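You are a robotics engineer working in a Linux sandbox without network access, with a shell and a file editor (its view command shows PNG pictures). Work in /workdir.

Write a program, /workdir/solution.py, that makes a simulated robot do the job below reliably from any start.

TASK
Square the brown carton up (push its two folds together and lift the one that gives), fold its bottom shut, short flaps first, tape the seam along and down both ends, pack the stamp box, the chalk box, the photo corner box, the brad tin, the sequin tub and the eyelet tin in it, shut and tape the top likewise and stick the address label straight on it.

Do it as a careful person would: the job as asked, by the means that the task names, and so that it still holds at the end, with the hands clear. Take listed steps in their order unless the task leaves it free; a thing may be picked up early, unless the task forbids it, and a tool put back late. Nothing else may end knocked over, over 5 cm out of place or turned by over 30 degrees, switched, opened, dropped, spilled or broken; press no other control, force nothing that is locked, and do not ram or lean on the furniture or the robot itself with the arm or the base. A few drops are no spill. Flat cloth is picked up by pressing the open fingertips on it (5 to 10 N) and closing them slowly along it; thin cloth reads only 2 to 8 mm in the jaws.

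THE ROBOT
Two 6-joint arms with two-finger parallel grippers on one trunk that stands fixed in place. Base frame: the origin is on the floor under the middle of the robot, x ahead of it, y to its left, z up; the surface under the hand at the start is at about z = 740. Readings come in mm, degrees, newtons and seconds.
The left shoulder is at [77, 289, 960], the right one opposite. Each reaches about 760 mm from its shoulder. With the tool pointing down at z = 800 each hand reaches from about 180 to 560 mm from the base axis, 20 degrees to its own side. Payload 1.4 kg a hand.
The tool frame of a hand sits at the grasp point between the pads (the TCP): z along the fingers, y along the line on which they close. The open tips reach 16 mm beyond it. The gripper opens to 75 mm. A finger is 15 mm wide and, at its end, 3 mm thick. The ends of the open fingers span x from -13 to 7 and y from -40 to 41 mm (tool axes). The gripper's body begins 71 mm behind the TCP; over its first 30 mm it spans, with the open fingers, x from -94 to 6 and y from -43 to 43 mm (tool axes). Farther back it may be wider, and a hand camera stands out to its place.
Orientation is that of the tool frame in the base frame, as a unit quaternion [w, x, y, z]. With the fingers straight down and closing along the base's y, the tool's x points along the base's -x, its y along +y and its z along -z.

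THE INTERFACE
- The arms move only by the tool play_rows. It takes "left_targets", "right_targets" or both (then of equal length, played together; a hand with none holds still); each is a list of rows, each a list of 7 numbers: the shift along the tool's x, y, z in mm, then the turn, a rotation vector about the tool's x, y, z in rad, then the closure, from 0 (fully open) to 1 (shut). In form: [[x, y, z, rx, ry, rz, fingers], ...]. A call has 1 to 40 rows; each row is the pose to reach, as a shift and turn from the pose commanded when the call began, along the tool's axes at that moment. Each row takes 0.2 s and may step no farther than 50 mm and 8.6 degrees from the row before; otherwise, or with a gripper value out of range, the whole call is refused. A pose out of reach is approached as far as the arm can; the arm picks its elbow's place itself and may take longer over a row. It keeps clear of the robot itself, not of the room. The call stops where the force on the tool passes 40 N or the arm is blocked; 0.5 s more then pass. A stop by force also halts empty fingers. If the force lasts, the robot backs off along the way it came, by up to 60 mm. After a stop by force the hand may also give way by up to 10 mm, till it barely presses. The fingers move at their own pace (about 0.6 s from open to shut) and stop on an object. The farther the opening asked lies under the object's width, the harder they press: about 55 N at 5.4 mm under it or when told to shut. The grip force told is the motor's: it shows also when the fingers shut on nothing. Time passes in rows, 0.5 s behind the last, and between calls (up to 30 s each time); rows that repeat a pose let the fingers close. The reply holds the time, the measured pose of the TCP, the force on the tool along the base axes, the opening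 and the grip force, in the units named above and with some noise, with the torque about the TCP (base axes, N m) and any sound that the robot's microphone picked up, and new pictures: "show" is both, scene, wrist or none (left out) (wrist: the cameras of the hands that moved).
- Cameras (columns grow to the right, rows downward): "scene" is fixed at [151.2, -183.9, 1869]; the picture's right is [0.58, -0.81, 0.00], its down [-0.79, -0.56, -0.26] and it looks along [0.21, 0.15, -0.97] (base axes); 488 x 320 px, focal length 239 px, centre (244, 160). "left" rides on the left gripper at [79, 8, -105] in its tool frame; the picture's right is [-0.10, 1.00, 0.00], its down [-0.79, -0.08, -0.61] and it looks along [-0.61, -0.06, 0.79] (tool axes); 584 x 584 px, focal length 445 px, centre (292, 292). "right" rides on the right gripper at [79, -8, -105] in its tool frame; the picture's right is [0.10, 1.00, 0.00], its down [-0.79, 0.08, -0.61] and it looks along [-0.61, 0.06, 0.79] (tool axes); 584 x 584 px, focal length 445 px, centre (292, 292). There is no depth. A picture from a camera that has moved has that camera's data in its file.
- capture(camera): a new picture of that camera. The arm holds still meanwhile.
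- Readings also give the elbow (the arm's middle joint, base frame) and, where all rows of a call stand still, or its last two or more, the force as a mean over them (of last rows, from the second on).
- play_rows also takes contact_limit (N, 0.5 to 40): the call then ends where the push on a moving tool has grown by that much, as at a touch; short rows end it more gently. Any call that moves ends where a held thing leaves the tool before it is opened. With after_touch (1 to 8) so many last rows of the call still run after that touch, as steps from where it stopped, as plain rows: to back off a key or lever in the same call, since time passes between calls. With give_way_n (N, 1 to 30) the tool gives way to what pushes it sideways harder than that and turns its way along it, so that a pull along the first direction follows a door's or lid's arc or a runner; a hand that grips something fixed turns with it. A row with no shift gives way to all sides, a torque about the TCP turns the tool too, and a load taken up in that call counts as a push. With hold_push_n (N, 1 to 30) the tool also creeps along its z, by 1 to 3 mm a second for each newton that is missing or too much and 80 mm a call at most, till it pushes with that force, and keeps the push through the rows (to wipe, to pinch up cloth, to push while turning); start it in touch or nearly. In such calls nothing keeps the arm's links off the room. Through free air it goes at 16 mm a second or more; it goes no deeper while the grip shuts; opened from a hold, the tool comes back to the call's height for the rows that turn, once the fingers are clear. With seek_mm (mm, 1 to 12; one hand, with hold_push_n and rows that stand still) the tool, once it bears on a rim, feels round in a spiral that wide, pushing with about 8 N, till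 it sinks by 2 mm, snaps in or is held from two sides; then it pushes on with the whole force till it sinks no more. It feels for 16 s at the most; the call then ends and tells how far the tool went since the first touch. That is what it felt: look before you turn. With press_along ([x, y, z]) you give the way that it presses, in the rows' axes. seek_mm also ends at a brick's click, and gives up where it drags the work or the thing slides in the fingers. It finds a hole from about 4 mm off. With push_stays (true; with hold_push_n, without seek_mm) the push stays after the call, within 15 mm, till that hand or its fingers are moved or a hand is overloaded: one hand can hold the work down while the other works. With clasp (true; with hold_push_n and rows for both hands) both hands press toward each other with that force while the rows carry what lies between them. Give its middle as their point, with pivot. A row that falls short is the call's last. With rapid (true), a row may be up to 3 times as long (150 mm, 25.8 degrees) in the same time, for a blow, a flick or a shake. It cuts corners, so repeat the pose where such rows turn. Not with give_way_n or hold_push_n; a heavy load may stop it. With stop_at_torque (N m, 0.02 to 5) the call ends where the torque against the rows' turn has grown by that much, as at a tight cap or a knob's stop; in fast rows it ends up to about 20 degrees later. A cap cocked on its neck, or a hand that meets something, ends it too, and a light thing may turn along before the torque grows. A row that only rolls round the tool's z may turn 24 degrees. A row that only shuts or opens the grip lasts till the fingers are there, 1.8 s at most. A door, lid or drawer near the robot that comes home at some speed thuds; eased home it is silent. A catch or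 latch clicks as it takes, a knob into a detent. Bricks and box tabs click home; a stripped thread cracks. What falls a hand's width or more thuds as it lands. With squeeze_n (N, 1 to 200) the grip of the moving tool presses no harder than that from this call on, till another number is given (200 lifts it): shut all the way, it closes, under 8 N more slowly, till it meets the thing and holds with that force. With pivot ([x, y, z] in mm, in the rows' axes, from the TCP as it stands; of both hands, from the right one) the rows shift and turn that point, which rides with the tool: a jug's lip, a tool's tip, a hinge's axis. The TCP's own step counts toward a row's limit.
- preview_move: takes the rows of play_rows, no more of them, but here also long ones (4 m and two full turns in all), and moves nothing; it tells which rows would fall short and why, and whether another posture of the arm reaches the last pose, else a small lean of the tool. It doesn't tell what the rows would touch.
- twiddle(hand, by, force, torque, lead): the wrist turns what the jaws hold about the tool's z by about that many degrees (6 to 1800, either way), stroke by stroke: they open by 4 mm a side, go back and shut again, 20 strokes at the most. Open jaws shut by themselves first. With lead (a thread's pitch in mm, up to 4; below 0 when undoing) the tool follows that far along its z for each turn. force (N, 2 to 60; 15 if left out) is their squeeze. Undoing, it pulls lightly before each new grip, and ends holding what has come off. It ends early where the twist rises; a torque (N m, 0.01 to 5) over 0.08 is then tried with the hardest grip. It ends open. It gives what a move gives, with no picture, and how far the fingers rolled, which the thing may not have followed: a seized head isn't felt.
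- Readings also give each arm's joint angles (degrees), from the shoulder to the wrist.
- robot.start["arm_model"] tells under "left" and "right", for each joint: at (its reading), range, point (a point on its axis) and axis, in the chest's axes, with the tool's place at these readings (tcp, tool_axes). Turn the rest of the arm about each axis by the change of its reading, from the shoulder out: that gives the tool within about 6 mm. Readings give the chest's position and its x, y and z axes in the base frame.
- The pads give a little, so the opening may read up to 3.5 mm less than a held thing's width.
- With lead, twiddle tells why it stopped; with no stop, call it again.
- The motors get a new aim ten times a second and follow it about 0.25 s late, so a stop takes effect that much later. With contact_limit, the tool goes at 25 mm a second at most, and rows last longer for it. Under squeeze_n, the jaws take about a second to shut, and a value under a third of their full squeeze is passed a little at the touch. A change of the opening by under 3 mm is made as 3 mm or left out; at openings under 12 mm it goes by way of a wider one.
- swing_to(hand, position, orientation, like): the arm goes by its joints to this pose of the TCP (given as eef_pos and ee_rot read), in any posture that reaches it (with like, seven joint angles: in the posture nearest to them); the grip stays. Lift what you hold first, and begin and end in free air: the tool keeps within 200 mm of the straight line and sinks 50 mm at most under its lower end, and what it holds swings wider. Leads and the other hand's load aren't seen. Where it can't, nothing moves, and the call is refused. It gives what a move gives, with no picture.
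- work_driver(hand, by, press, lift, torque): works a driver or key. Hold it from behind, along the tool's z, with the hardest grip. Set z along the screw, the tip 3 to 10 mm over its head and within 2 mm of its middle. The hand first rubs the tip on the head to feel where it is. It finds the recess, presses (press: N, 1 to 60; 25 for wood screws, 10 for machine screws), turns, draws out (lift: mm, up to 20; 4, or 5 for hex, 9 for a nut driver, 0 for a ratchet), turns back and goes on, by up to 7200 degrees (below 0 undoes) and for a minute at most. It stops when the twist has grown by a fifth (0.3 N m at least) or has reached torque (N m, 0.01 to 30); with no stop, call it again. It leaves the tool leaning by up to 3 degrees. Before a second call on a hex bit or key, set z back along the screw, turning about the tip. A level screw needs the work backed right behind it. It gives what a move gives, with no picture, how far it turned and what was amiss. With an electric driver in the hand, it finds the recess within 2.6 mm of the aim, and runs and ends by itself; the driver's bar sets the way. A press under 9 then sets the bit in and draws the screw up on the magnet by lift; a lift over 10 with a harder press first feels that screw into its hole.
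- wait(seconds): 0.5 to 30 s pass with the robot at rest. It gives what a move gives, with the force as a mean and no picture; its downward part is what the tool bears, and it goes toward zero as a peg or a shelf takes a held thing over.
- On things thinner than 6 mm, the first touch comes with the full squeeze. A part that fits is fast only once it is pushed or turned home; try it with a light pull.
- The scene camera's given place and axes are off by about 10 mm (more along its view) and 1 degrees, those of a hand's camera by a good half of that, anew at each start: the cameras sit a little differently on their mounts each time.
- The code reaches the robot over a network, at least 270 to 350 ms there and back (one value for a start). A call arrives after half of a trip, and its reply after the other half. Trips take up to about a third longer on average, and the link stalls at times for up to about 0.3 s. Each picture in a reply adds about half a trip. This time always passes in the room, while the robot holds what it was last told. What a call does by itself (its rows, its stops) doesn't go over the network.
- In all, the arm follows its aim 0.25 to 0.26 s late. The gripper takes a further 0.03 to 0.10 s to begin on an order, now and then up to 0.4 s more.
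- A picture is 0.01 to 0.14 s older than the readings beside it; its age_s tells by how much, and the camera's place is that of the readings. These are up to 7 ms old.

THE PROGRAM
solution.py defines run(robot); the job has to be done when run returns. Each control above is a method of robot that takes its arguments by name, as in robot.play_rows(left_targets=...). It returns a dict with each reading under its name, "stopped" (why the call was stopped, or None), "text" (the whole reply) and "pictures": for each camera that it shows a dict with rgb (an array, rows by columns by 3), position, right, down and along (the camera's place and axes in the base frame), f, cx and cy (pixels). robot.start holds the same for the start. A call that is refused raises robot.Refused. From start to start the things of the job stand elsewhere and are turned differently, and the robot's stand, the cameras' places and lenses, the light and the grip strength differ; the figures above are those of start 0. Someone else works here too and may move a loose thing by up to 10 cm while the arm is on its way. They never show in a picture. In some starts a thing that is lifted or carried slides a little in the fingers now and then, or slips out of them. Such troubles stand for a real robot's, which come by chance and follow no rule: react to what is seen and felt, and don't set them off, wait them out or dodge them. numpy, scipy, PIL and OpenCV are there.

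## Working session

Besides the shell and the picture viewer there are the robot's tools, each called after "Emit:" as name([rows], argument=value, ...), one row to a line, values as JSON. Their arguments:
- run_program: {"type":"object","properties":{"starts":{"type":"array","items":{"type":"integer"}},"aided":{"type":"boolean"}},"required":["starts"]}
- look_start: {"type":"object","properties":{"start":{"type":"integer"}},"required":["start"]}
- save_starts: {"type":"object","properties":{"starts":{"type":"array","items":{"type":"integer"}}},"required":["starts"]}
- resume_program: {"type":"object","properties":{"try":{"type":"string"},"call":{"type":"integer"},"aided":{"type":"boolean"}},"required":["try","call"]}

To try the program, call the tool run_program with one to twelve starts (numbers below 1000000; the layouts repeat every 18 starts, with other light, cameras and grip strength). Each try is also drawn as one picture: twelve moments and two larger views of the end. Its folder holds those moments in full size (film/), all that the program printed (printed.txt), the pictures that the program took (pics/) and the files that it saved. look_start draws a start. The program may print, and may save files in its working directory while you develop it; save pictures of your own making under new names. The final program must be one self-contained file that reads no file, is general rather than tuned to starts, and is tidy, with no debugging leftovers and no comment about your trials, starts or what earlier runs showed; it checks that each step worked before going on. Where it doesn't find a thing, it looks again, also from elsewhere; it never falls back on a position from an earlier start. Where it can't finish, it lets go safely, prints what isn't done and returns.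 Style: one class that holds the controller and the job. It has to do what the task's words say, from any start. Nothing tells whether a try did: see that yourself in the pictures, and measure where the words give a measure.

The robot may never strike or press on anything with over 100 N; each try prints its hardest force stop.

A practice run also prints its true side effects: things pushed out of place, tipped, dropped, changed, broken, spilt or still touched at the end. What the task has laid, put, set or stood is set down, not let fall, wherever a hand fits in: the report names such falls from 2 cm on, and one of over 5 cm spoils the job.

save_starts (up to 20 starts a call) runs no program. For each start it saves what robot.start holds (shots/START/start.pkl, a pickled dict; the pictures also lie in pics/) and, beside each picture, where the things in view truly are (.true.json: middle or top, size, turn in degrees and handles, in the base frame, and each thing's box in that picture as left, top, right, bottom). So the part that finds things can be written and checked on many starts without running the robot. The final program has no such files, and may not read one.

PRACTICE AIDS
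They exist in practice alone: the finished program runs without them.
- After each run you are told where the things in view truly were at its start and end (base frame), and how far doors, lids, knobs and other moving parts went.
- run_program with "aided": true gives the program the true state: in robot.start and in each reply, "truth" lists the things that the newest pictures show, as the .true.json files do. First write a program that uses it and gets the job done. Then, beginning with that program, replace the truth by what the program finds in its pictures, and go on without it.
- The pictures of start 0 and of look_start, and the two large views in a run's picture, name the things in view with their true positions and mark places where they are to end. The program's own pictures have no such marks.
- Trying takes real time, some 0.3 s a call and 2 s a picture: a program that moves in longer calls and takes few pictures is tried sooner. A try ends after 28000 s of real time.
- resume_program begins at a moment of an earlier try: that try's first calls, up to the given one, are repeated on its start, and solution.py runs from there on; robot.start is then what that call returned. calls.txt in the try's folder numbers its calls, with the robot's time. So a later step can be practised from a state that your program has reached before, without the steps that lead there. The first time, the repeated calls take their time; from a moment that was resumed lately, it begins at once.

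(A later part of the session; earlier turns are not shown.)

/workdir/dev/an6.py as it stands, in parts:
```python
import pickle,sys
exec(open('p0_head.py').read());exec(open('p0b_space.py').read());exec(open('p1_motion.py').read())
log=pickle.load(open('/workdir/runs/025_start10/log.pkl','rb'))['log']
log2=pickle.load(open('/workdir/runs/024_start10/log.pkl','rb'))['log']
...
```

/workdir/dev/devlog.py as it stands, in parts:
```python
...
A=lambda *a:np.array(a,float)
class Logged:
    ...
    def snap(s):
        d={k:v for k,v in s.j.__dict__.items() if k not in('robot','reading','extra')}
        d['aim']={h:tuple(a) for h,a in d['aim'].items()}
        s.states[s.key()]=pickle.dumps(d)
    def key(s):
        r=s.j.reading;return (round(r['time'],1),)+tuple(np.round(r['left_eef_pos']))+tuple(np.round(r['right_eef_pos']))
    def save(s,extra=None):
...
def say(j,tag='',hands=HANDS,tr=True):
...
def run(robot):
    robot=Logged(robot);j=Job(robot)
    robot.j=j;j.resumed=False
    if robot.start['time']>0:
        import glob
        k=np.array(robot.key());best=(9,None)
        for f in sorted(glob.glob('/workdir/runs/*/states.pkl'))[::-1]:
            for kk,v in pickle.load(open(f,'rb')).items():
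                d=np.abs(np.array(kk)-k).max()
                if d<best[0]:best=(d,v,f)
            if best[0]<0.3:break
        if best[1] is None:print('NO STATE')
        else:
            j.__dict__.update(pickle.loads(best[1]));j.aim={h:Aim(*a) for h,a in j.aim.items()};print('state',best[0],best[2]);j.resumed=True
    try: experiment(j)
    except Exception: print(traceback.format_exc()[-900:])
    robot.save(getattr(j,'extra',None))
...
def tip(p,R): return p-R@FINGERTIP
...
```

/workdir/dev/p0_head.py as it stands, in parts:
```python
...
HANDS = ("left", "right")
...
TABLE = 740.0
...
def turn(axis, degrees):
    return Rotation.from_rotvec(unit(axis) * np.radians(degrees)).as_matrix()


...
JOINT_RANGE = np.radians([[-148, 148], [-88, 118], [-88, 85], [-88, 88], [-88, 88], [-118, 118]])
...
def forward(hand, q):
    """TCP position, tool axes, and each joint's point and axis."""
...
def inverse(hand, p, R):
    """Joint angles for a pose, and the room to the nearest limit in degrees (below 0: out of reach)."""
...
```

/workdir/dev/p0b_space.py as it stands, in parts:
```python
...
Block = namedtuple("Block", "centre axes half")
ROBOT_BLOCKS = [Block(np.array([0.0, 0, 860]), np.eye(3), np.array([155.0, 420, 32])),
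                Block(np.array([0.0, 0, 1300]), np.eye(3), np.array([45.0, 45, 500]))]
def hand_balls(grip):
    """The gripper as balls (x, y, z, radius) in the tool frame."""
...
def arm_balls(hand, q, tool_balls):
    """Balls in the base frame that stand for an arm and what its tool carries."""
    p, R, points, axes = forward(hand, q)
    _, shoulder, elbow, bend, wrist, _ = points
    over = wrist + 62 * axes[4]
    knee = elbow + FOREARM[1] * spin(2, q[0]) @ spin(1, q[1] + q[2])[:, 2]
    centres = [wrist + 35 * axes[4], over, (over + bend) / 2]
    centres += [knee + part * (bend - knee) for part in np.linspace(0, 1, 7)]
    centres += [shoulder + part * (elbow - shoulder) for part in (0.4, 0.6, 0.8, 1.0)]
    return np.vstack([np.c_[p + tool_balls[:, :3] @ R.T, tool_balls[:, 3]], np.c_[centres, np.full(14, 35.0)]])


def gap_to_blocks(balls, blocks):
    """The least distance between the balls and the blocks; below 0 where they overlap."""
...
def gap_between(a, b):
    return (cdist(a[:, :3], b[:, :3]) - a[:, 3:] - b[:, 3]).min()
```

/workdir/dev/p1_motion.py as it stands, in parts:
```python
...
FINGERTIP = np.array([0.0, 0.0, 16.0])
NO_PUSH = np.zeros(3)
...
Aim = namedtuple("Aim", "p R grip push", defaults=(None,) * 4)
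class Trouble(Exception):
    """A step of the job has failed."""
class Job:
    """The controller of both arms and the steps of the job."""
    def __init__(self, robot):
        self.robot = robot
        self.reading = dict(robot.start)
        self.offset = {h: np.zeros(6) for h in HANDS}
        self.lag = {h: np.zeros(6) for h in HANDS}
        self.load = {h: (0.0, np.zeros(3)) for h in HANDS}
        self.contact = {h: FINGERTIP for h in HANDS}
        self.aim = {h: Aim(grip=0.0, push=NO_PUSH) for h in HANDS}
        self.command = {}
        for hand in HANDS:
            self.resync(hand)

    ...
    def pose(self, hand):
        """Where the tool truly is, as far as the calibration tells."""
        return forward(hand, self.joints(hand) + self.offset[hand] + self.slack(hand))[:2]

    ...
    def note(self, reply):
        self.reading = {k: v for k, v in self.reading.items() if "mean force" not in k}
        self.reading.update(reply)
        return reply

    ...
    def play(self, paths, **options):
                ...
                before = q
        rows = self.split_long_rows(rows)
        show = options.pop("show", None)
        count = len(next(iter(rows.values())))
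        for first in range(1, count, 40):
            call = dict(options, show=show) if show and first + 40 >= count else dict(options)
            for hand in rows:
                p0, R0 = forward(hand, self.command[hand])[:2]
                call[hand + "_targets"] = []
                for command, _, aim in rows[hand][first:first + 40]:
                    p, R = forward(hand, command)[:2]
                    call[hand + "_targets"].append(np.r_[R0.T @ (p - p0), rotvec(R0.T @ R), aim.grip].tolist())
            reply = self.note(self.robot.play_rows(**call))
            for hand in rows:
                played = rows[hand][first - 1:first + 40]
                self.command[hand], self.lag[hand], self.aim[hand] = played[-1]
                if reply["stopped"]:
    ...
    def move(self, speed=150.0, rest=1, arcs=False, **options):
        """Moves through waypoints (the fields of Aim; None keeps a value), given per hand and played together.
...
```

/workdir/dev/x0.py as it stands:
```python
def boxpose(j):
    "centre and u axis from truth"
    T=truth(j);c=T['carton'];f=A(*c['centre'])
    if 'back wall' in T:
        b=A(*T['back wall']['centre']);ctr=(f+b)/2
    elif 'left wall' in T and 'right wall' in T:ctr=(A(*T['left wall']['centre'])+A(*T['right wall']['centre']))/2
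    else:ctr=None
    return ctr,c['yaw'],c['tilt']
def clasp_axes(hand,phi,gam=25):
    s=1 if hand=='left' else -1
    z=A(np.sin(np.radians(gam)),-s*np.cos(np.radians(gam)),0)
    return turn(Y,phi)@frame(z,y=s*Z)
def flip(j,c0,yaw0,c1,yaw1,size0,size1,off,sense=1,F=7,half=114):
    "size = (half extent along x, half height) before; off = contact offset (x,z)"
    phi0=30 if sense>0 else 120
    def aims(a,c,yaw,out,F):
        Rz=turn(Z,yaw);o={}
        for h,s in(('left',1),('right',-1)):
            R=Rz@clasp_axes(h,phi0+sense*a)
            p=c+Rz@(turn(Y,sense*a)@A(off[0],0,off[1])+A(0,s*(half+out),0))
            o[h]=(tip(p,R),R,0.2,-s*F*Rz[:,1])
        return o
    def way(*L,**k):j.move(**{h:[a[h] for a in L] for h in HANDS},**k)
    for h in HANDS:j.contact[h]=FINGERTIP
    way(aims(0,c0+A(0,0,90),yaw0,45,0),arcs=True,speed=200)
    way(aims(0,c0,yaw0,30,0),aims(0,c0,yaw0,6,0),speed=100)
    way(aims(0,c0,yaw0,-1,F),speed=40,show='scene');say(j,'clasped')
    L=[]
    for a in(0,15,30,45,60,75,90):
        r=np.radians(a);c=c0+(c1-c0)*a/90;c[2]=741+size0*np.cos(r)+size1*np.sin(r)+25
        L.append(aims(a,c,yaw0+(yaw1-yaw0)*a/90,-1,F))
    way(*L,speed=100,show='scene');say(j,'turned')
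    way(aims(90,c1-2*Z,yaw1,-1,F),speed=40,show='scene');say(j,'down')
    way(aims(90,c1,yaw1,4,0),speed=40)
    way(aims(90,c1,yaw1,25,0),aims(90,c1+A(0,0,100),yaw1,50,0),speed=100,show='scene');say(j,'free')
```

View /workdir/v/a.png

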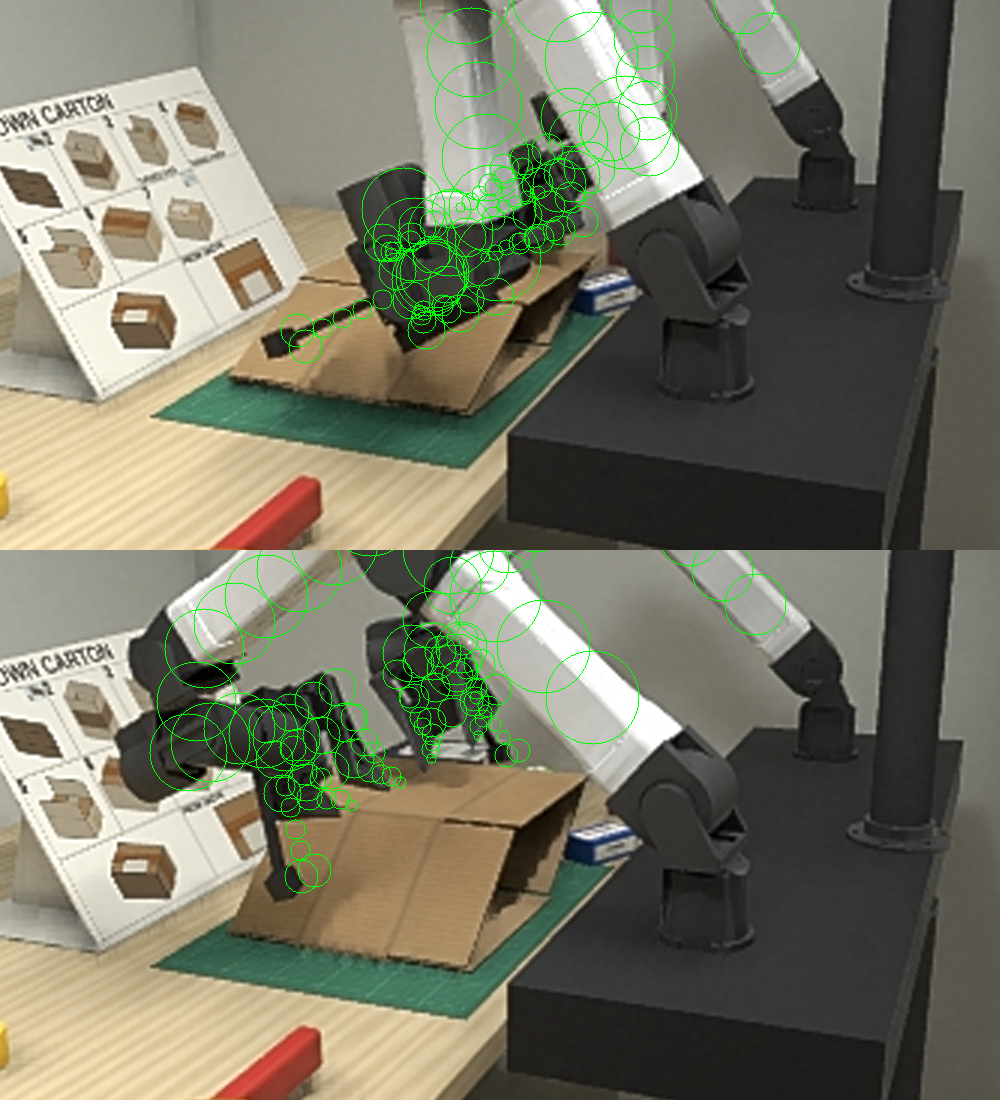

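```bash
cd /workdir/dev; python3 - <<'E'
s=open('p0b_space.py').read()
s=s.replace("""    over = wrist + 62 * axes[4]
""","").replace("centres = [wrist + 35 * axes[4], over, (over + bend) / 2]","centres = [wrist + 35 * axes[4], wrist + 70 * axes[4], (wrist + bend) / 2]")
open('p0b_space.py','w').write(s)
E
cat > an7.py <<'E'
import pickle,sys
exec(open('p0_head.py').read());exec(open('p0b_space.py').read());exec(open('p1_motion.py').read())
np.set_printoptions(precision=0,suppress=True,linewidth=190)
log=pickle.load(open('/workdir/runs/025_start10/log.pkl','rb'))['log']
class Rb:pass
rb=Rb();rb.start=log[0][2];j=Job(rb)
tube=[Block(np.array([421,12,825.]),np.eye(3),np.array([131,114,84.]))]
for h in HANDS:
    p0,R0=j.pose(h)
    for row in log[1][1][h+'_targets'][::2]:
        p=p0+R0@row[:3];R=R0@Rotation.from_rotvec(row[3:6]).as_matrix();q,room=inverse(h,p,R)
        b=arm_balls(h,q,hand_balls(row[6]));g=[gap_to_blocks(x[None],tube) for x in b]
        print(h,p,round(min(g)),np.argmin(g),np.degrees(q))
for i in(1,2,3):r=log[i][2];print(r['left_eef_pos'],r['right_eef_pos'],r['left_wrist_force'],r['right_wrist_force'],r['text'][-200:].replace('\n','|')[:10])
E
python3 an7.py
```

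```text
left [419. 305. 869.] 142 0 [ 14.  38.  -4.  63. -35.  21.]
left [428. 291. 864.] 129 0 [ 13.  34.   3.  54. -39.  27.]
left [438. 280. 859.] 119 0 [ 11.  30.  11.  42. -43.  35.]
left [446. 267. 859.] 108 0 [ 10.  26.  18.  31. -46.  43.]
left [452. 254. 863.] 97 0 [  9.  22.  26.  20. -50.  51.]
left [454. 239. 871.] 86 0 [  7.  17.  34.   8. -53.  59.]
left [451. 224. 884.] 73 0 [  6.  13.  42.  -3. -57.  67.]
left [445. 211. 896.] 64 0 [  5.  10.  47. -12. -59.  73.]
left [439. 203. 905.] 57 0 [  4.   8.  51. -18. -61.  77.]
left [431. 195. 915.] 50 0 [  4.   6.  55. -24. -63.  81.]
left [422. 187. 925.] 43 0 [  3.   5.  59. -30. -65.  85.]
left [410. 179. 935.] 37 0 [  2.   3.  63. -36. -66.  89.]
left [404. 175. 940.] 33 0 [  2.   2.  65. -39. -67.  90.]
right [ 412. -105.  927.] 13 7 [24. 12. 17. 31.  7. 25.]
right [ 415. -111.  914.] 0 7 [22. 11. 22. 24. 12. 15.]
right [ 421. -119.  905.] -9 7 [19. 11. 27. 16. 18.  1.]
right [ 426. -128.  898.] -9 7 [ 16.  10.  32.   9.  25. -12.]
right [ 431. -136.  894.] 2 7 [ 14.   9.  37.   1.  32. -26.]
right [ 435. -143.  894.] 13 7 [ 11.   8.  42.  -6.  39. -39.]
right [ 436. -149.  897.] 24 7 [  8.   8.  47. -14.  45. -52.]
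right [ 435. -153.  902.] 31 7 [  7.   7.  50. -20.  50. -63.]
right [ 432. -156.  907.] 35 7 [  5.   7.  53. -23.  54. -69.]
right [ 429. -158.  912.] 39 7 [  4.   7.  55. -27.  57. -76.]
right [ 424. -160.  919.] 42 7 [  3.   6.  58. -31.  61. -83.]
right [ 418. -162.  926.] 45 7 [  1.   6.  60. -34.  64. -90.]
right [ 414. -163.  929.] 46 7 [  1.   6.  61. -36.  66. -93.]
[405.2, 181.2, 931.3] [419.4, -163.8, 935.8] [5.7, 0.8, -2.7] [5.3, 0.9, -1.5]  about the
[407.5, 144.0, 845.0] [419.3, -121.1, 841.1] [1.0, 3.0, 6.1] [-2.5, -2.9, 5.2]  about the
[397.2, 122.1, 846.9] [411.9, -99.8, 847.0] [-1.8, 2.5, 6.5] [-2.4, -2.0, 4.2]  about the
```

```bash
cd /workdir/dev; python3 - <<'E'
s=open('p1_motion.py').read()
s=s.replace("""        self.command = {}
""","""        self.carried = {h: np.zeros((0, 4)) for h in HANDS}
        self.blocks = {"table": Block(np.array([500.0, 0, TABLE - 100]), np.eye(3), np.array([900.0, 1500, 100]))}
        self.random = np.random.default_rng(0)
        self.command = {}
""")
s=s.rstrip('\n')+'''

    # -------------------------------------------------------------- free space

    def gauge(self, hand, grip=None, ignore=()):
        """A function of a hand's joint angles that tells how clear it is of all things and of the other arm."""
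        other = HANDS[hand == "left"]
        theirs = arm_balls(other, inverse(other, *self.aim[other][:2])[0],
                           np.vstack([hand_balls(self.aim[other].grip), self.carried[other]]))
        own = np.vstack([hand_balls(self.aim[hand].grip if grip is None else grip), self.carried[hand]])
        blocks = [block for name, block in self.blocks.items() if name not in ignore] + ROBOT_BLOCKS

        def gap(q):
            balls = arm_balls(hand, q, own)
            return min(gap_to_blocks(balls, blocks), gap_between(balls, theirs))
        return gap

    def clearance(self, hand, p, R, grip=None, ignore=()):
        """The room around a pose in mm; below 0 where it touches something or is out of reach."""
        q, room = inverse(hand, p, R)
        return min(self.gauge(hand, grip, ignore)(q), 4 * room)

    def travel(self, hand, p, R, grip=None, speed=200.0, **options):
        """Takes a hand through free air to a pose, round whatever is in the way."""
        grip = self.aim[hand].grip if grip is None else grip
        start, (goal, room) = inverse(hand, *self.aim[hand][:2])[0], inverse(hand, p, R)
        if room < 0:
            raise Trouble(f"the {hand} hand cannot reach {np.round(p)}")
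        way = find_way(start, goal, self.gauge(hand, min(grip, self.aim[hand].grip)), self.random)
        if way is None:
            raise Trouble(f"the {hand} hand finds no way to {np.round(p)}")
        aims = [Aim(*forward(hand, q)[:2], grip, NO_PUSH) for q in way[1:]]
        return self.move(**{hand: aims}, speed=speed, arcs=True, **options)
'''
open('p1_motion.py','w').write(s)
s=open('p0b_space.py').read()
s+='''

def find_way(start, goal, gap, random, margin=22.0):
    """Joint angles that lead from start to goal with room to spare, by two trees that grow together."""
    reach = np.array([450.0, 450, 350, 250, 200, 110])
    ends = [(q, gap(q) - 2) for q in (start, goal)]

    def span(a, b):
        return np.linalg.norm((a - b) * reach, axis=-1)

    def advance(a, b):
        """The farthest free place on the straight way from a to b."""
        count = int(span(a, b) / 14) + 1
        for i in range(1, count + 1):
            q = a + (b - a) * i / count
            if gap(q) < min([margin] + [room + 0.2 * span(q, end) for end, room in ends]):
                return a + (b - a) * (i - 1) / count
        return b

    if advance(start, goal) is goal:
        return [start, goal]
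    trees = [[[start]], [[goal]]]
    for attempt in range(1500):
        spread = random.uniform(0.05, 0.7)
        target = start + (goal - start) * random.choice([0, random.random(), 1]) + random.normal(0, spread, 6)
        target = np.clip(target, JOINT_RANGE[:, 0] + 0.08, JOINT_RANGE[:, 1] - 0.08)
        target[2] = max(target[2], -1.0)
        branches = []
        for tree in trees[::1 if attempt % 2 else -1]:
            branch = tree[np.argmin(span(np.array([b[-1] for b in tree]), target))]
            wanted, target = target, advance(branch[-1], target)
            branches.append(branch + [target])
            if span(branch[-1], target) > 1:
                tree.append(branches[-1])
        if target is wanted:
            first, second = branches[::1 if attempt % 2 else -1]
            way = first + second[-2::-1]
            for _ in range(60):
                i = random.integers(len(way) - 2)
                k = random.integers(i + 1, len(way) - 1)
                a, b = (way[n] + random.random() * (way[n + 1] - way[n]) for n in (i, k))
                if advance(a, b) is b:
                    way = way[:i + 1] + [a, b] + way[k + 1:]
            short = [start]
            while len(way) > 1:
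                way = way[next((k for k in range(len(way) - 1, 1, -1) if advance(way[0], way[k]) is way[k]), 1):]
                short.append(way[0])
            return short
    return None
'''
open('p0b_space.py','w').write(s)
s=open('devlog.py').read()
s=s.replace("""        d['aim']={h:tuple(a) for h,a in d['aim'].items()}
""","""        d['aim']={h:tuple(a) for h,a in d['aim'].items()};d['blocks']={h:tuple(a) for h,a in d['blocks'].items()}
""").replace("""j.aim={h:Aim(*a) for h,a in j.aim.items()};""","""j.aim={h:Aim(*a) for h,a in j.aim.items()};j.blocks={h:Block(*a) for h,a in j.blocks.items()};""")
s=s.replace("print(traceback.format_exc()[-900:])","print('\\n'.join(l for l in traceback.format_exc().split('\\n') if not l.startswith('    '))[-600:])")
open('devlog.py','w').write(s)
s=open('x0.py').read()
s=s.replace("""    way(aims(0,c0+A(0,0,90),yaw0,45,0),arcs=True,speed=200)
    way(aims(0,c0,yaw0,30,0),aims(0,c0,yaw0,6,0),speed=100)
""","""    j.blocks['box']=Block(c0,turn(Z,yaw0),A(size1,114,size0))
    for h,a in aims(0,c0,yaw0,25,0).items():j.travel(h,*a[:3])
    way(aims(0,c0,yaw0,6,0),speed=100)
""").replace("""    way(aims(90,c1,yaw1,25,0),aims(90,c1+A(0,0,100),yaw1,50,0),speed=100,show='scene');say(j,'free')
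""","""    way(aims(90,c1+5*Z,yaw1,20,0),speed=100,show='scene');say(j,'free')
    j.blocks['box']=Block(c1,turn(Z,yaw1),A(size0,114,size1))
""")
s+='''def world10(j):
    j.blocks['feeder']=Block(A(571,-358,777),np.eye(3),A(85,62,40))
    j.blocks['items']=Block(A(450,-330,760),np.eye(3),A(200,150,20))
    j.blocks['gun']=Block(A(350,545,770),np.eye(3),A(65,155,30))
    j.blocks['tin']=Block(A(592,478,755),np.eye(3),A(25,25,15))
    j.blocks['leaflet']=Block(A(730,120,850),turn(Y,25),A(40,160,140))
'''
open('x0.py','w').write(s)
E
cat > e11.py <<'E'
def experiment(j):
    world10(j)
    flip(j,A(421,12,825),1,A(410,10,872),0,84,131,(0,15))
    print(boxpose(j))
E
cat > mk.sh <<'E'
#!/bin/bash
cd /workdir/dev; cat p0_head.py p0b_space.py p1_motion.py devlog.py "$@" > /workdir/solution.py; python3 -m py_compile /workdir/solution.py
E
./mk.sh x0.py e11.py
```

```text
(no output)
```

Emit:
resume_program(try="024_start10", call=25, aided=true)

```text
start 10: the program ran to its end; ended at 97 s after 8 calls; force stops 0; side effects: swap carton back is still touched; picture: runs/026_start10/film.png
truly, at the start (base frame, mm): brown carton middle [425.0, 120.0, 743.0], turned -90.0 degrees; stamp box middle [292.0, -210.0, 756.0], turned -115.0 degrees; brown carton inside top [380.0, 120.0, 825.0], turned -90.0 degrees; chalk box middle [455.0, -221.0, 752.0], turned 52.0 degrees; photo corner box middle [447.0, -447.0, 757.0], turned -46.0 degrees; brad tin middle [598.0, -246.0, 752.0], turned -57.0 degrees; sequin tub middle [318.0, -399.0, 759.0], turned -71.0 degrees; eyelet tin middle [584.0, 459.0, 755.0], turned -74.0 degrees; address label middle [545.0, -358.0, 815.0], turned -90.0 degrees; brown carton left bottom flap middle [338.0,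 150.0, 750.0], turned to 0.0 degrees (shut 90.0, open 0.0); brown carton front bottom flap middle [334.0, 120.0, 743.0], turned to 0.0 degrees (shut 90.0, open 0.0); brown carton left wall middle [425.0, 150.0, 750.0], turned to 2.0 degrees (shut 90.0, open 0.0); brown carton back bottom flap middle [334.0, -40.0, 753.0], turned to 0.0 degrees (shut 90.0, open 0.0); brown carton back wall middle [425.0, -40.0, 753.0], turned to 178.0 degrees (shut 90.0, open 0.0); brown carton left top flap middle [512.0, 150.0, 750.0], turned to 0.0 degrees (shut 90.0, open 0.0); brown carton front top flap middle [516.0, 120.0, 743.0], turned to 0.0 degrees (shut 90.0, open 0.0)
truly, at the end (base frame, mm): brown carton middle [422.0, 14.0, 743.0], turned -88.0 degrees; stamp box middle [292.0, -210.0, 756.0], turned -115.0 degrees; brown carton inside top [377.0, 13.0, 825.0], turned -88.0 degrees; eyelet tin middle [592.0, 478.0, 755.0], turned -83.0 degrees; brown carton back wall middle [425.0, -101.0, 858.0], turned to 136.3 degrees (shut 90.0, open 0.0); brown carton right wall middle [427.0, -155.0, 799.0], turned to 43.7 degrees (shut 90.0, open 0.0); brown carton back top flap middle [517.0, -98.0, 858.0], turned to 0.0 degrees (shut 90.0, open 0.0); brown carton back bottom flap middle [334.0, -104.0, 858.0], turned to 0.0 degrees (shut 90.0, open 0.0); brown carton left wall middle [420.0, 68.0, 802.0], turned to 43.7 degrees (shut 90.0, open 0.0); brown carton right bottom flap middle [340.0, -157.0, 799.0], turned to 0.0 degrees (shut 90.0, open 0.0); brown carton left top flap middle [507.0, 70.0, 801.0], turned to 1.2 degrees (shut 90.0, open 0.0); brown carton left bottom flap middle [332.0, 65.0, 802.0], turned to 0.0 degrees (shut 90.0, open 0.0); brown carton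 front top flap middle [513.0, 17.0, 743.0], turned to 0.1 degrees (shut 90.0, open 0.0); brown carton front bottom flap middle [330.0, 12.0, 743.0], turned to 0.1 degrees (shut 90.0, open 0.0); carton leaflet middle [744.0, 40.0, 873.0], turned -90.0 degrees
truly, parts that move: brown carton left bottom flap turns from 90 (shut) to 0 (open) degrees: 0 at the start, 0 to 0 on the way, 0 at the end; brown carton front bottom flap turns from 90 (shut) to 0 (open) degrees: 0 at the start, 0 to 0.1 on the way, 0.1 at the end; brown carton left wall turns from 90 (shut) to 0 (open) degrees: 2 at the start, 2 to 89.1 on the way, 43.7 at the end; brown carton back bottom flap turns from 90 (shut) to 0 (open) degrees: 0 at the start, 0 to 0 on the way, 0 at the end; brown carton back wall turns from 90 (shut) to 0 (open) degrees: 178 at the start, 90.9 to 178 on the way, 136.3 at the end; brown carton left top flap turns from 90 (shut) to 0 (open) degrees: 0 at the start, 0 to 1.2 on the way, 1.2 at the end; brown carton front top flap turns from 90 (shut) to 0 (open) degrees: 0 at the start, 0 to 0.1 on the way, 0.1 at the end; brown carton right wall turns from 90 (shut) to 0 (open) degrees: 88.1 at the start, 43.4 to 89.1 on the way, 43.7 at the end
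state 0.0 /workdir/runs/025_start10/states.pkl
[4 clasped] t=85 | l p[407. 139. 837.] e[-6.3  0.  -6. ] er1.3 F[-2.  8.  3.] w60 | r p[ 413. -117.  839.] e[-4.6 -1.6 -4.1] er1.5 F[ -2. -10.   5.] w60
      bB:0 bT:0 bW:91 fB:0 fT:0 lB:0 lT:1 lW:89 rB:0 rT:0 rW:89 carton[423.0, 13.0, 743.0] y-88.0 t0
[5 turned] t=91 | l p[428. 116. 914.] e[ -0.4 -21.5  11.2] er4.6 F[-11.  -5.   0.] w60 | r p[427. -97. 916.] e[-1.3 20.9 12.8] er4.9 F[-11.   4.   1.] w60
      bB:0 bT:0 bW:118 fB:0 fT:0 lB:0 lT:1 lW:62 rB:0 rT:0 rW:62 carton[422.0, 14.0, 743.0] y-88.0 t0
[6 down] t=93 | l p[428. 116. 888.] e[ -0.8 -21.5  12. ] er4.6 F[ 1. -1.  4.] w60 | r p[427. -97. 889.] e[-1.4 20.6 13.4] er5.0 F[1. 0. 4.] w60
      bB:0 bT:0 bW:134 fB:0 fT:0 lB:0 lT:1 lW:46 rB:0 rT:0 rW:46 carton[422.0, 14.0, 743.0] y-88.0 t0
[8 free] t=97 | l p[430. 159. 883.] e[1.1 0.6 0.6] er0.5 F[-11.  -4.   0.] w60 | r p[ 431. -138.  886.] e[2.1 0.2 3. ] er0.8 F[-11.   2.   1.] w60
      bB:0 bT:0 bW:136 fB:0 fT:0 lB:0 lT:1 lW:44 rB:0 rT:0 rW:44 carton[422.0, 14.0, 743.0] y-88.0 t0
(array([423.5, -43.5, 800.5]), -88.0, 0)
```

```bash
cd /workdir; ls runs/026_start10/film runs/026_start10/pics; cat dev/tile.py; tail -9 runs/026_start10/calls.txt; python3 dev/tile.py v/a.png 2 1 runs/026_start10/film/0[789]*.png runs/026_start10/film/10*.png
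```

```text
runs/026_start10/film:
00_66s.png
01_71s.png
02_71s.png
03_76s.png
04_82s.png
05_85s.png
06_85s.png
07_91s.png
08_93s.png
09_97s.png
10_97s.png
11_97s.png

runs/026_start10/pics:
039_scene.json
039_scene.png
045_scene.json
045_scene.png
046_scene.json
046_scene.png
047_scene.json
047_scene.png
049_scene.json
049_scene.png
import sys,cv2,numpy as np
# tile.py out cols scale files...  (wrist pictures are turned upright)
out,cols,sc=sys.argv[1],int(sys.argv[2]),float(sys.argv[3]);ims=[]
for f in sys.argv[4:]:
    im=cv2.imread(f)
    if ('left' in f or 'right' in f) and im.shape[0]==584: im=im[::-1,::-1].copy()
    im=cv2.resize(im,None,fx=sc,fy=sc,interpolation=cv2.INTER_CUBIC if sc>1 else cv2.INTER_AREA)
    cv2.putText(im,f.split('/')[-1][:-4],(3,14),0,0.5,(0,0,255),1);ims.append(im)
H=max(i.shape[0] for i in ims);W=max(i.shape[1] for i in ims)
ims=[cv2.copyMakeBorder(i,0,H-i.shape[0],0,W-i.shape[1],0) for i in ims]
while len(ims)%cols:ims.append(np.zeros_like(ims[0]))
cv2.imwrite(out,np.vstack([np.hstack(ims[i:i+cols]) for i in range(0,len(ims),cols)]))
25 70.7 s play_rows
26 76.3 s play_rows
27 82.0 s play_rows
28 83.2 s play_rows
29 84.9 s play_rows
30 91.4 s play_rows
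31 93.4 s play_rows
32 95.4 s play_rows
33 96.7 s play_rows
```

View /workdir/v/a.png

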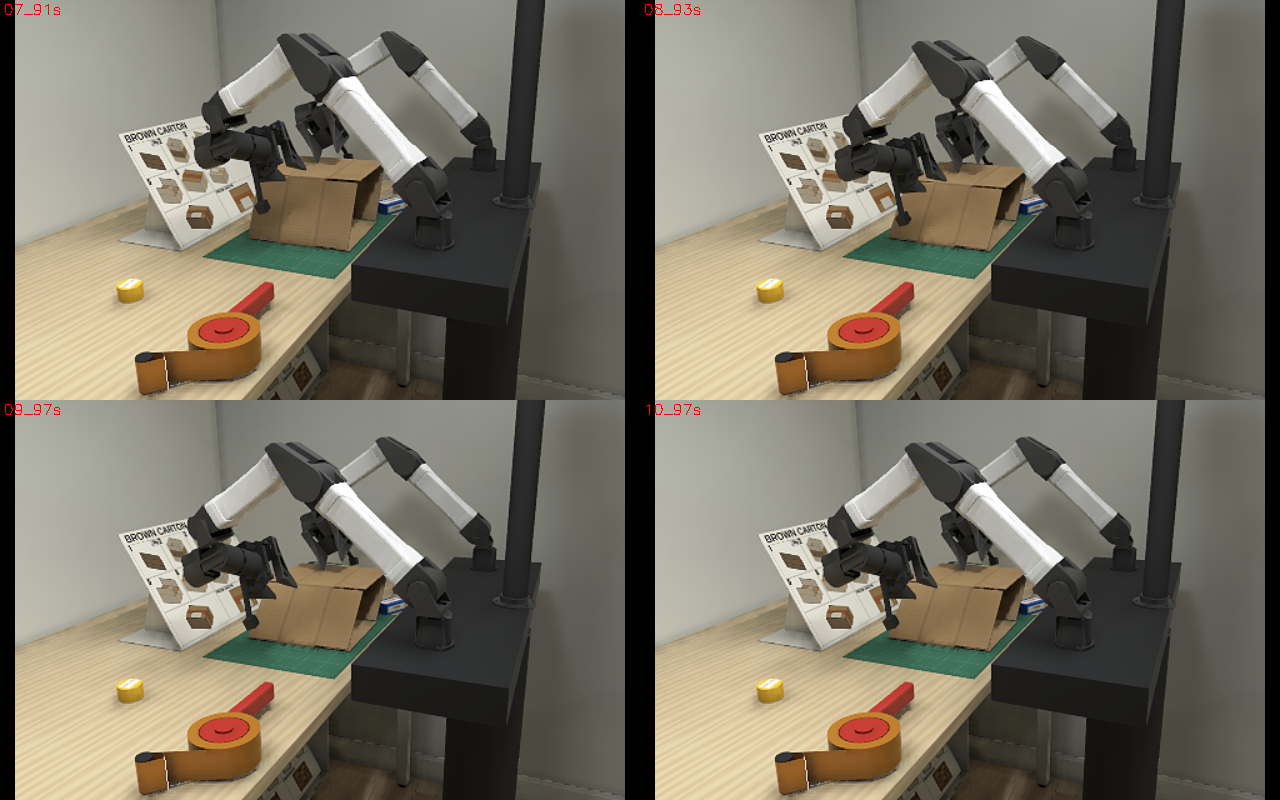

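```bash
cd /workdir/dev; cat > e12.py <<'E'
def experiment(j):
    for k in range(3):
        j.move(**{h:[(j.aim[h].p+12*Z,)] for h in HANDS},speed=40,rest=2,show='scene');say(j,'up')
    for k in range(3):
        j.move(**{h:[(tip(j.aim[h].p+j.aim[h].R@FINGERTIP+6*Z,turn(Y,10)@j.aim[h].R),turn(Y,10)@j.aim[h].R)] for h in HANDS},speed=40,rest=2,show='scene');say(j,'turn')
E
./mk.sh x0.py e12.py
```

```text
(no output)
```

Emit:
resume_program(try="026_start10", call=29, aided=true)

```text
start 10: the program ran to its end; ended at 97 s after 6 calls; force stops 0; side effects: swap carton right is still touched; swap carton left is still touched; picture: runs/027_start10/film.png
truly, at the start (base frame, mm): brown carton middle [425.0, 120.0, 743.0], turned -90.0 degrees; stamp box middle [292.0, -210.0, 756.0], turned -115.0 degrees; brown carton inside top [380.0, 120.0, 825.0], turned -90.0 degrees; chalk box middle [455.0, -221.0, 752.0], turned 52.0 degrees; photo corner box middle [447.0, -447.0, 757.0], turned -46.0 degrees; brad tin middle [598.0, -246.0, 752.0], turned -57.0 degrees; sequin tub middle [318.0, -399.0, 759.0], turned -71.0 degrees; eyelet tin middle [584.0, 459.0, 755.0], turned -74.0 degrees; address label middle [545.0, -358.0, 815.0], turned -90.0 degrees; brown carton left bottom flap middle [338.0, 150.0, 750.0], turned to 0.0 degrees (shut 90.0, open 0.0); brown carton front bottom flap middle [334.0, 120.0, 743.0], turned to 0.0 degrees (shut 90.0, open 0.0); brown carton left wall middle [425.0, 150.0, 750.0], turned to 2.0 degrees (shut 90.0, open 0.0); brown carton back bottom flap middle [334.0, -40.0, 753.0], turned to 0.0 degrees (shut 90.0, open 0.0); brown carton back wall middle [425.0, -40.0, 753.0], turned to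 178.0 degrees (shut 90.0, open 0.0); brown carton left top flap middle [512.0, 150.0, 750.0], turned to 0.0 degrees (shut 90.0, open 0.0); brown carton front top flap middle [516.0, 120.0, 743.0], turned to 0.0 degrees (shut 90.0, open 0.0)
truly, at the end (base frame, mm): brown carton middle [423.0, 13.0, 743.0], turned -88.0 degrees; stamp box middle [292.0, -210.0, 756.0], turned -115.0 degrees; sequin tub middle [318.0, -399.0, 759.0], turned -71.0 degrees; eyelet tin middle [592.0, 478.0, 755.0], turned -83.0 degrees; brown carton left wall middle [419.0, 124.0, 825.0], turned to 89.3 degrees (shut 90.0, open 0.0); brown carton right wall middle [428.0, -99.0, 825.0], turned to 89.3 degrees (shut 90.0, open 0.0); brown carton left bottom flap middle [331.0, 121.0, 825.0], turned to 0.0 degrees (shut 90.0, open 0.0); brown carton right bottom flap middle [340.0, -103.0, 825.0], turned to 0.0 degrees (shut 90.0, open 0.0); brown carton left top flap middle [506.0, 127.0, 825.0], turned to 1.2 degrees (shut 90.0, open 0.0); brown carton right top flap middle [515.0, -96.0, 825.0], turned to 0.0 degrees (shut 90.0, open 0.0); brown carton back wall middle [423.0, 12.0, 907.0], turned to 90.7 degrees (shut 90.0, open 0.0); brown carton back bottom flap middle [332.0, 8.0, 907.0], turned to 0.0 degrees (shut 90.0, open 0.0); brown carton back top flap middle [514.0, 15.0, 907.0], turned to 0.0 degrees (shut 90.0, open 0.0); brown carton front bottom flap middle [332.0, 10.0, 743.0], turned to 0.1 degrees (shut 90.0, open 0.0); brown carton front top flap middle [514.0, 17.0, 743.0], turned to 0.1 degrees (shut 90.0, open 0.0); carton leaflet middle [744.0, 40.0, 873.0], turned -90.0 degrees
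truly, parts that move: brown carton left bottom flap turns from 90 (shut) to 0 (open) degrees: 0 at the start, 0 to 0 on the way, 0 at the end; brown carton front bottom flap turns from 90 (shut) to 0 (open) degrees: 0 at the start, 0 to 0.1 on the way, 0.1 at the end; brown carton left wall turns from 90 (shut) to 0 (open) degrees: 2 at the start, 2 to 89.3 on the way, 89.3 at the end; brown carton back bottom flap turns from 90 (shut) to 0 (open) degrees: 0 at the start, 0 to 0 on the way, 0 at the end; brown carton back wall turns from 90 (shut) to 0 (open) degrees: 178 at the start, 90.7 to 178 on the way, 90.7 at the end; brown carton left top flap turns from 90 (shut) to 0 (open) degrees: 0 at the start, 0 to 1.2 on the way, 1.2 at the end; brown carton front top flap turns from 90 (shut) to 0 (open) degrees: 0 at the start, 0 to 0.1 on the way, 0.1 at the end; brown carton right wall turns from 90 (shut) to 0 (open) degrees: 88.1 at the start, 88 to 89.3 on the way, 89.3 at the end
state 1.0 /workdir/runs/026_start10/states.pkl
[1 up] t=87 | l p[410. 139. 853.] e[-3.3 -0.2 -2.1] er0.9 F[ 2.  7. -7.] w60 | r p[ 417. -117.  855.] e[-0.3 -1.7 -0.5] er0.7 F[ 3. -7. -7.] w60
      bB:0 bT:0 bW:91 fB:0 fT:0 lB:0 lT:1 lW:89 rB:0 rT:0 rW:89 carton[423.0, 13.0, 743.0] y-88.0 t0
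[2 up] t=89 | l p[411. 139. 866.] e[-1.7 -0.2 -1.7] er0.5 F[ 4.  6. -7.] w60 | r p[ 416. -118.  865.] e[-1.1 -2.  -2. ] er0.9 F[ 4. -6. -7.] w60
      bB:0 bT:0 bW:91 fB:0 fT:0 lB:0 lT:1 lW:89 rB:0 rT:0 rW:89 carton[423.0, 13.0, 743.0] y-88.0 t0
[3 up] t=90 | l p[411. 139. 879.] e[-1.5 -0.8 -0.6] er0.4 F[ 4.  6. -7.] w60 | r p[ 416. -118.  879.] e[-1.  -2.  -0.4] er0.6 F[ 4. -6. -6.] w60
      bB:0 bT:0 bW:91 fB:0 fT:0 lB:0 lT:1 lW:89 rB:0 rT:0 rW:89 carton[423.0, 13.0, 743.0] y-88.0 t0
[4 turn] t=92 | l p[412. 137. 887.] e[-1.4 -2.2  0.8] er0.9 F[-1.  4. -7.] w60 | r p[ 420. -117.  887.] e[ 1.8 -1.5  0.4] er0.8 F[-1. -5. -6.] w60
      bB:0 bT:0 bW:91 fB:0 fT:0 lB:0 lT:1 lW:89 rB:0 rT:0 rW:89 carton[423.0, 13.0, 743.0] y-88.0 t0
[5 turn] t=95 | l p[412. 137. 893.] e[-2.1 -2.5  0.1] er0.7 F[-1.  4. -6.] w60 | r p[ 421. -117.  895.] e[ 1.9 -1.5  1.5] er0.9 F[-0. -5. -5.] w60
      bB:0 bT:0 bW:91 fB:0 fT:0 lB:0 lT:1 lW:89 rB:0 rT:0 rW:89 carton[423.0, 13.0, 743.0] y-88.0 t0
[6 turn] t=97 | l p[414. 138. 900.] e[-1.3 -1.5 -0.3] er0.5 F[-2.  4. -4.] w60 | r p[ 421. -117.  898.] e[ 0.9 -1.  -1.7] er0.7 F[-0. -5. -6.] w60
      bB:0 bT:0 bW:91 fB:0 fT:0 lB:0 lT:1 lW:89 rB:0 rT:0 rW:89 carton[423.0, 13.0, 743.0] y-88.0 t0
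```

```bash
cd /workdir/dev; cat > e12.py <<'E'
def experiment(j):
    c0=A(423,12,825);Rz=turn(Z,2)
    def aims(phi,gam,g,out,F,up=0):
        o={}
        for h,s in(('left',1),('right',-1)):
            R=Rz@clasp_axes(h,phi,gam)
            p=c0+Rz@A(0,s*(114+out),15+up)
            o[h]=(tip(p,R),R,g,-s*F*Rz[:,1])
        return o
    def way(*L,**k):j.move(**{h:[a[h] for a in L] for h in HANDS},**k)
    for phi,gam,g,F in[(30,25,.2,15),(45,8,.2,7),(45,8,1,7),(45,40,1,7)]:
        way(aims(phi,gam,g,10,0),speed=40,rest=3)
        way(aims(phi,gam,g,-1,F),speed=40)
        way(aims(phi,gam,g,-1,F,20),speed=40,rest=2,show='scene');say(j,str((phi,gam,g,F)))
        way(aims(phi,gam,g,-1,F),aims(phi,gam,g,10,0),speed=40)
E
./mk.sh x0.py e12.py
```

```text
(no output)
```

Emit:
resume_program(try="026_start10", call=29, aided=true)

```text
start 10: the program ran to its end; ended at 121 s after 16 calls; force stops 0; side effects: none; picture: runs/028_start10/film.png
truly, at the start (base frame, mm): brown carton middle [425.0, 120.0, 743.0], turned -90.0 degrees; stamp box middle [292.0, -210.0, 756.0], turned -115.0 degrees; brown carton inside top [380.0, 120.0, 825.0], turned -90.0 degrees; chalk box middle [455.0, -221.0, 752.0], turned 52.0 degrees; photo corner box middle [447.0, -447.0, 757.0], turned -46.0 degrees; brad tin middle [598.0, -246.0, 752.0], turned -57.0 degrees; sequin tub middle [318.0, -399.0, 759.0], turned -71.0 degrees; eyelet tin middle [584.0, 459.0, 755.0], turned -74.0 degrees; address label middle [545.0, -358.0, 815.0], turned -90.0 degrees; brown carton left bottom flap middle [338.0, 150.0, 750.0], turned to 0.0 degrees (shut 90.0, open 0.0); brown carton front bottom flap middle [334.0, 120.0, 743.0], turned to 0.0 degrees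 (shut 90.0, open 0.0); brown carton left wall middle [425.0, 150.0, 750.0], turned to 2.0 degrees (shut 90.0, open 0.0); brown carton back bottom flap middle [334.0, -40.0, 753.0], turned to 0.0 degrees (shut 90.0, open 0.0); brown carton back wall middle [425.0, -40.0, 753.0], turned to 178.0 degrees (shut 90.0, open 0.0); brown carton left top flap middle [512.0, 150.0, 750.0], turned to 0.0 degrees (shut 90.0, open 0.0); brown carton front top flap middle [516.0, 120.0, 743.0], turned to 0.0 degrees (shut 90.0, open 0.0)
truly, at the end (base frame, mm): brown carton middle [443.0, 39.0, 743.0], turned -94.0 degrees; stamp box middle [292.0, -210.0, 756.0], turned -115.0 degrees; sequin tub middle [318.0, -399.0, 759.0], turned -71.0 degrees; eyelet tin middle [592.0, 478.0, 755.0], turned -83.0 degrees; brown carton right wall middle [435.0, -93.0, 822.0], turned to 74.4 degrees (shut 90.0, open 0.0); brown carton left bottom flap middle [361.0, 135.0, 823.0], turned to 0.0 degrees (shut 90.0, open 0.0); brown carton left wall middle [448.0, 130.0, 823.0], turned to 74.4 degrees (shut 90.0, open 0.0); brown carton right bottom flap middle [347.0, -87.0, 822.0], turned to 1.2 degrees (shut 90.0, open 0.0); brown carton right top flap middle [522.0, -99.0, 822.0], turned to 0.0 degrees (shut 90.0, open 0.0); brown carton left top flap middle [536.0, 123.0, 823.0], turned to 1.2 degrees (shut 90.0, open 0.0); brown carton back wall middle [440.0, -3.0, 901.0], turned to 105.6 degrees (shut 90.0, open 0.0); brown carton front bottom flap middle [352.0, 45.0, 743.0], turned to 0.1 degrees (shut 90.0, open 0.0); brown carton back bottom flap middle [349.0, 3.0, 901.0], turned to 0.0 degrees (shut 90.0, open 0.0); brown carton back top flap middle [531.0, -9.0, 901.0], turned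 to 0.0 degrees (shut 90.0, open 0.0); brown carton front top flap middle [534.0, 34.0, 743.0], turned to 0.1 degrees (shut 90.0, open 0.0); carton leaflet middle [744.0, 40.0, 873.0], turned -90.0 degrees
truly, parts that move: brown carton left bottom flap turns from 90 (shut) to 0 (open) degrees: 0 at the start, 0 to 0 on the way, 0 at the end; brown carton front bottom flap turns from 90 (shut) to 0 (open) degrees: 0 at the start, 0 to 0.1 on the way, 0.1 at the end; brown carton left wall turns from 90 (shut) to 0 (open) degrees: 2 at the start, 2 to 89.1 on the way, 74.4 at the end; brown carton back bottom flap turns from 90 (shut) to 0 (open) degrees: 0 at the start, 0 to 0 on the way, 0 at the end; brown carton back wall turns from 90 (shut) to 0 (open) degrees: 178 at the start, 90.9 to 178 on the way, 105.6 at the end; brown carton left top flap turns from 90 (shut) to 0 (open) degrees: 0 at the start, 0 to 1.2 on the way, 1.2 at the end; brown carton front top flap turns from 90 (shut) to 0 (open) degrees: 0 at the start, 0 to 0.1 on the way, 0.1 at the end; brown carton right wall turns from 90 (shut) to 0 (open) degrees: 88.1 at the start, 60.6 to 89.1 on the way, 74.4 at the end
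state 0.0 /workdir/runs/027_start10/states.pkl
[3 (30, 25, 0.2, 15)] t=91 | l p[407. 136. 864.] e[-5.3 -3.4  0.6] er1.9 F[ 3. 14. -8.] w60 | r p[ 423. -116.  864.] e[ 1.8 -0.7  0.4] er0.5 F[  5. -14.  -8.] w60
      bB:0 bT:0 bW:92 fB:0 fT:0 lB:0 lT:1 lW:88 rB:0 rT:0 rW:88 carton[427.0, 15.0, 743.0] y-85.0 t0
[7 (45, 8, 0.2, 7)] t=101 | l p[406. 131. 859.] e[-10.8 -10.   -2.6] er3.2 F[ 4. -1. -6.] w60 | r p[ 413. -108.  856.] e[-12.8   9.   -5.6] er3.4 F[ 2.  1. -6.] w60
      bB:0 bW:116 fB:0 fT:0 lB:0 lT:1 lW:64 rB:1 rT:0 rW:64 carton[444.0, 26.0, 779.0] y-83.0 t19
[11 (45, 8, 1, 7)] t=109 | l p[408. 130. 862.] e[ -8.8 -10.3   0.8] er2.8 F[ 5. -0. -6.] w0 | r p[ 413. -106.  859.] e[-12.8  10.8  -2.8] er3.5 F[ 4.  0. -6.] w0
      bB:0 bT:0 bW:119 fB:0 lB:0 lT:1 lW:61 rB:1 rT:0 rW:61 carton[437.0, 34.0, 771.0] y-91.0 t15
[15 (45, 40, 1, 7)] t=119 | l p[425. 137. 884.] e[13.5  0.2 16.3] er5.0 F[-0.  8. -5.] w0 | r p[ 413. -108.  867.] e[-7.2  5.2 -0.6] er2.4 F[-2. -8. -7.] w0
      bB:0 bT:0 bW:110 fB:0 fT:0 lB:0 lT:1 lW:70 rB:1 rT:0 rW:70 carton[439.0, 47.0, 751.0] y-92.0 t4
```

```bash
cd /workdir/dev; cat > e12.py <<'E'
def experiment(j):
    c0=A(423,12,825);Rz=turn(Z,2)
    def aims(phi,gam,g,out,F,up=0,fl=1):
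        o={}
        for h,s in(('left',1),('right',-1)):
            R=Rz@clasp_axes(h,phi,gam)@turn(Z,90-90*fl)
            p=c0+Rz@A(0,s*(114+out),15+up)
            o[h]=(tip(p,R),R,g,-s*F*Rz[:,1])
        return o
    def way(*L,**k):j.move(**{h:[a[h] for a in L] for h in HANDS},**k)
    way(aims(30,25,.2,-1,7,35),speed=200,rest=0,show='scene');say(j,'fast')
    j.note(j.robot.capture(camera='scene'));say(j,'later')
    way(aims(30,25,.2,-1,7,0),aims(30,25,.2,25,0,0),speed=60)
    j.blocks['box']=Block(c0,Rz,A(131,114,84))
    for h,a in aims(45,25,.2,25,0,0,-1).items():j.travel(h,*a[:3])
    for phi,gam,g,F in[(45,25,.2,6),(45,8,.2,6)]:
        way(aims(phi,gam,g,10,0,0,-1),speed=40,rest=3)
        way(aims(phi,gam,g,-1,F,0,-1),speed=40)
        way(aims(phi,gam,g,-1,F,25,-1),speed=40,rest=1,show='scene');say(j,str((phi,gam,g,F)))
        j.note(j.robot.capture(camera='scene'));say(j,'later')
        way(aims(phi,gam,g,-1,F,0,-1),aims(phi,gam,g,10,0,0,-1),speed=40)
E
./mk.sh x0.py e12.py
```

```text
(no output)
```

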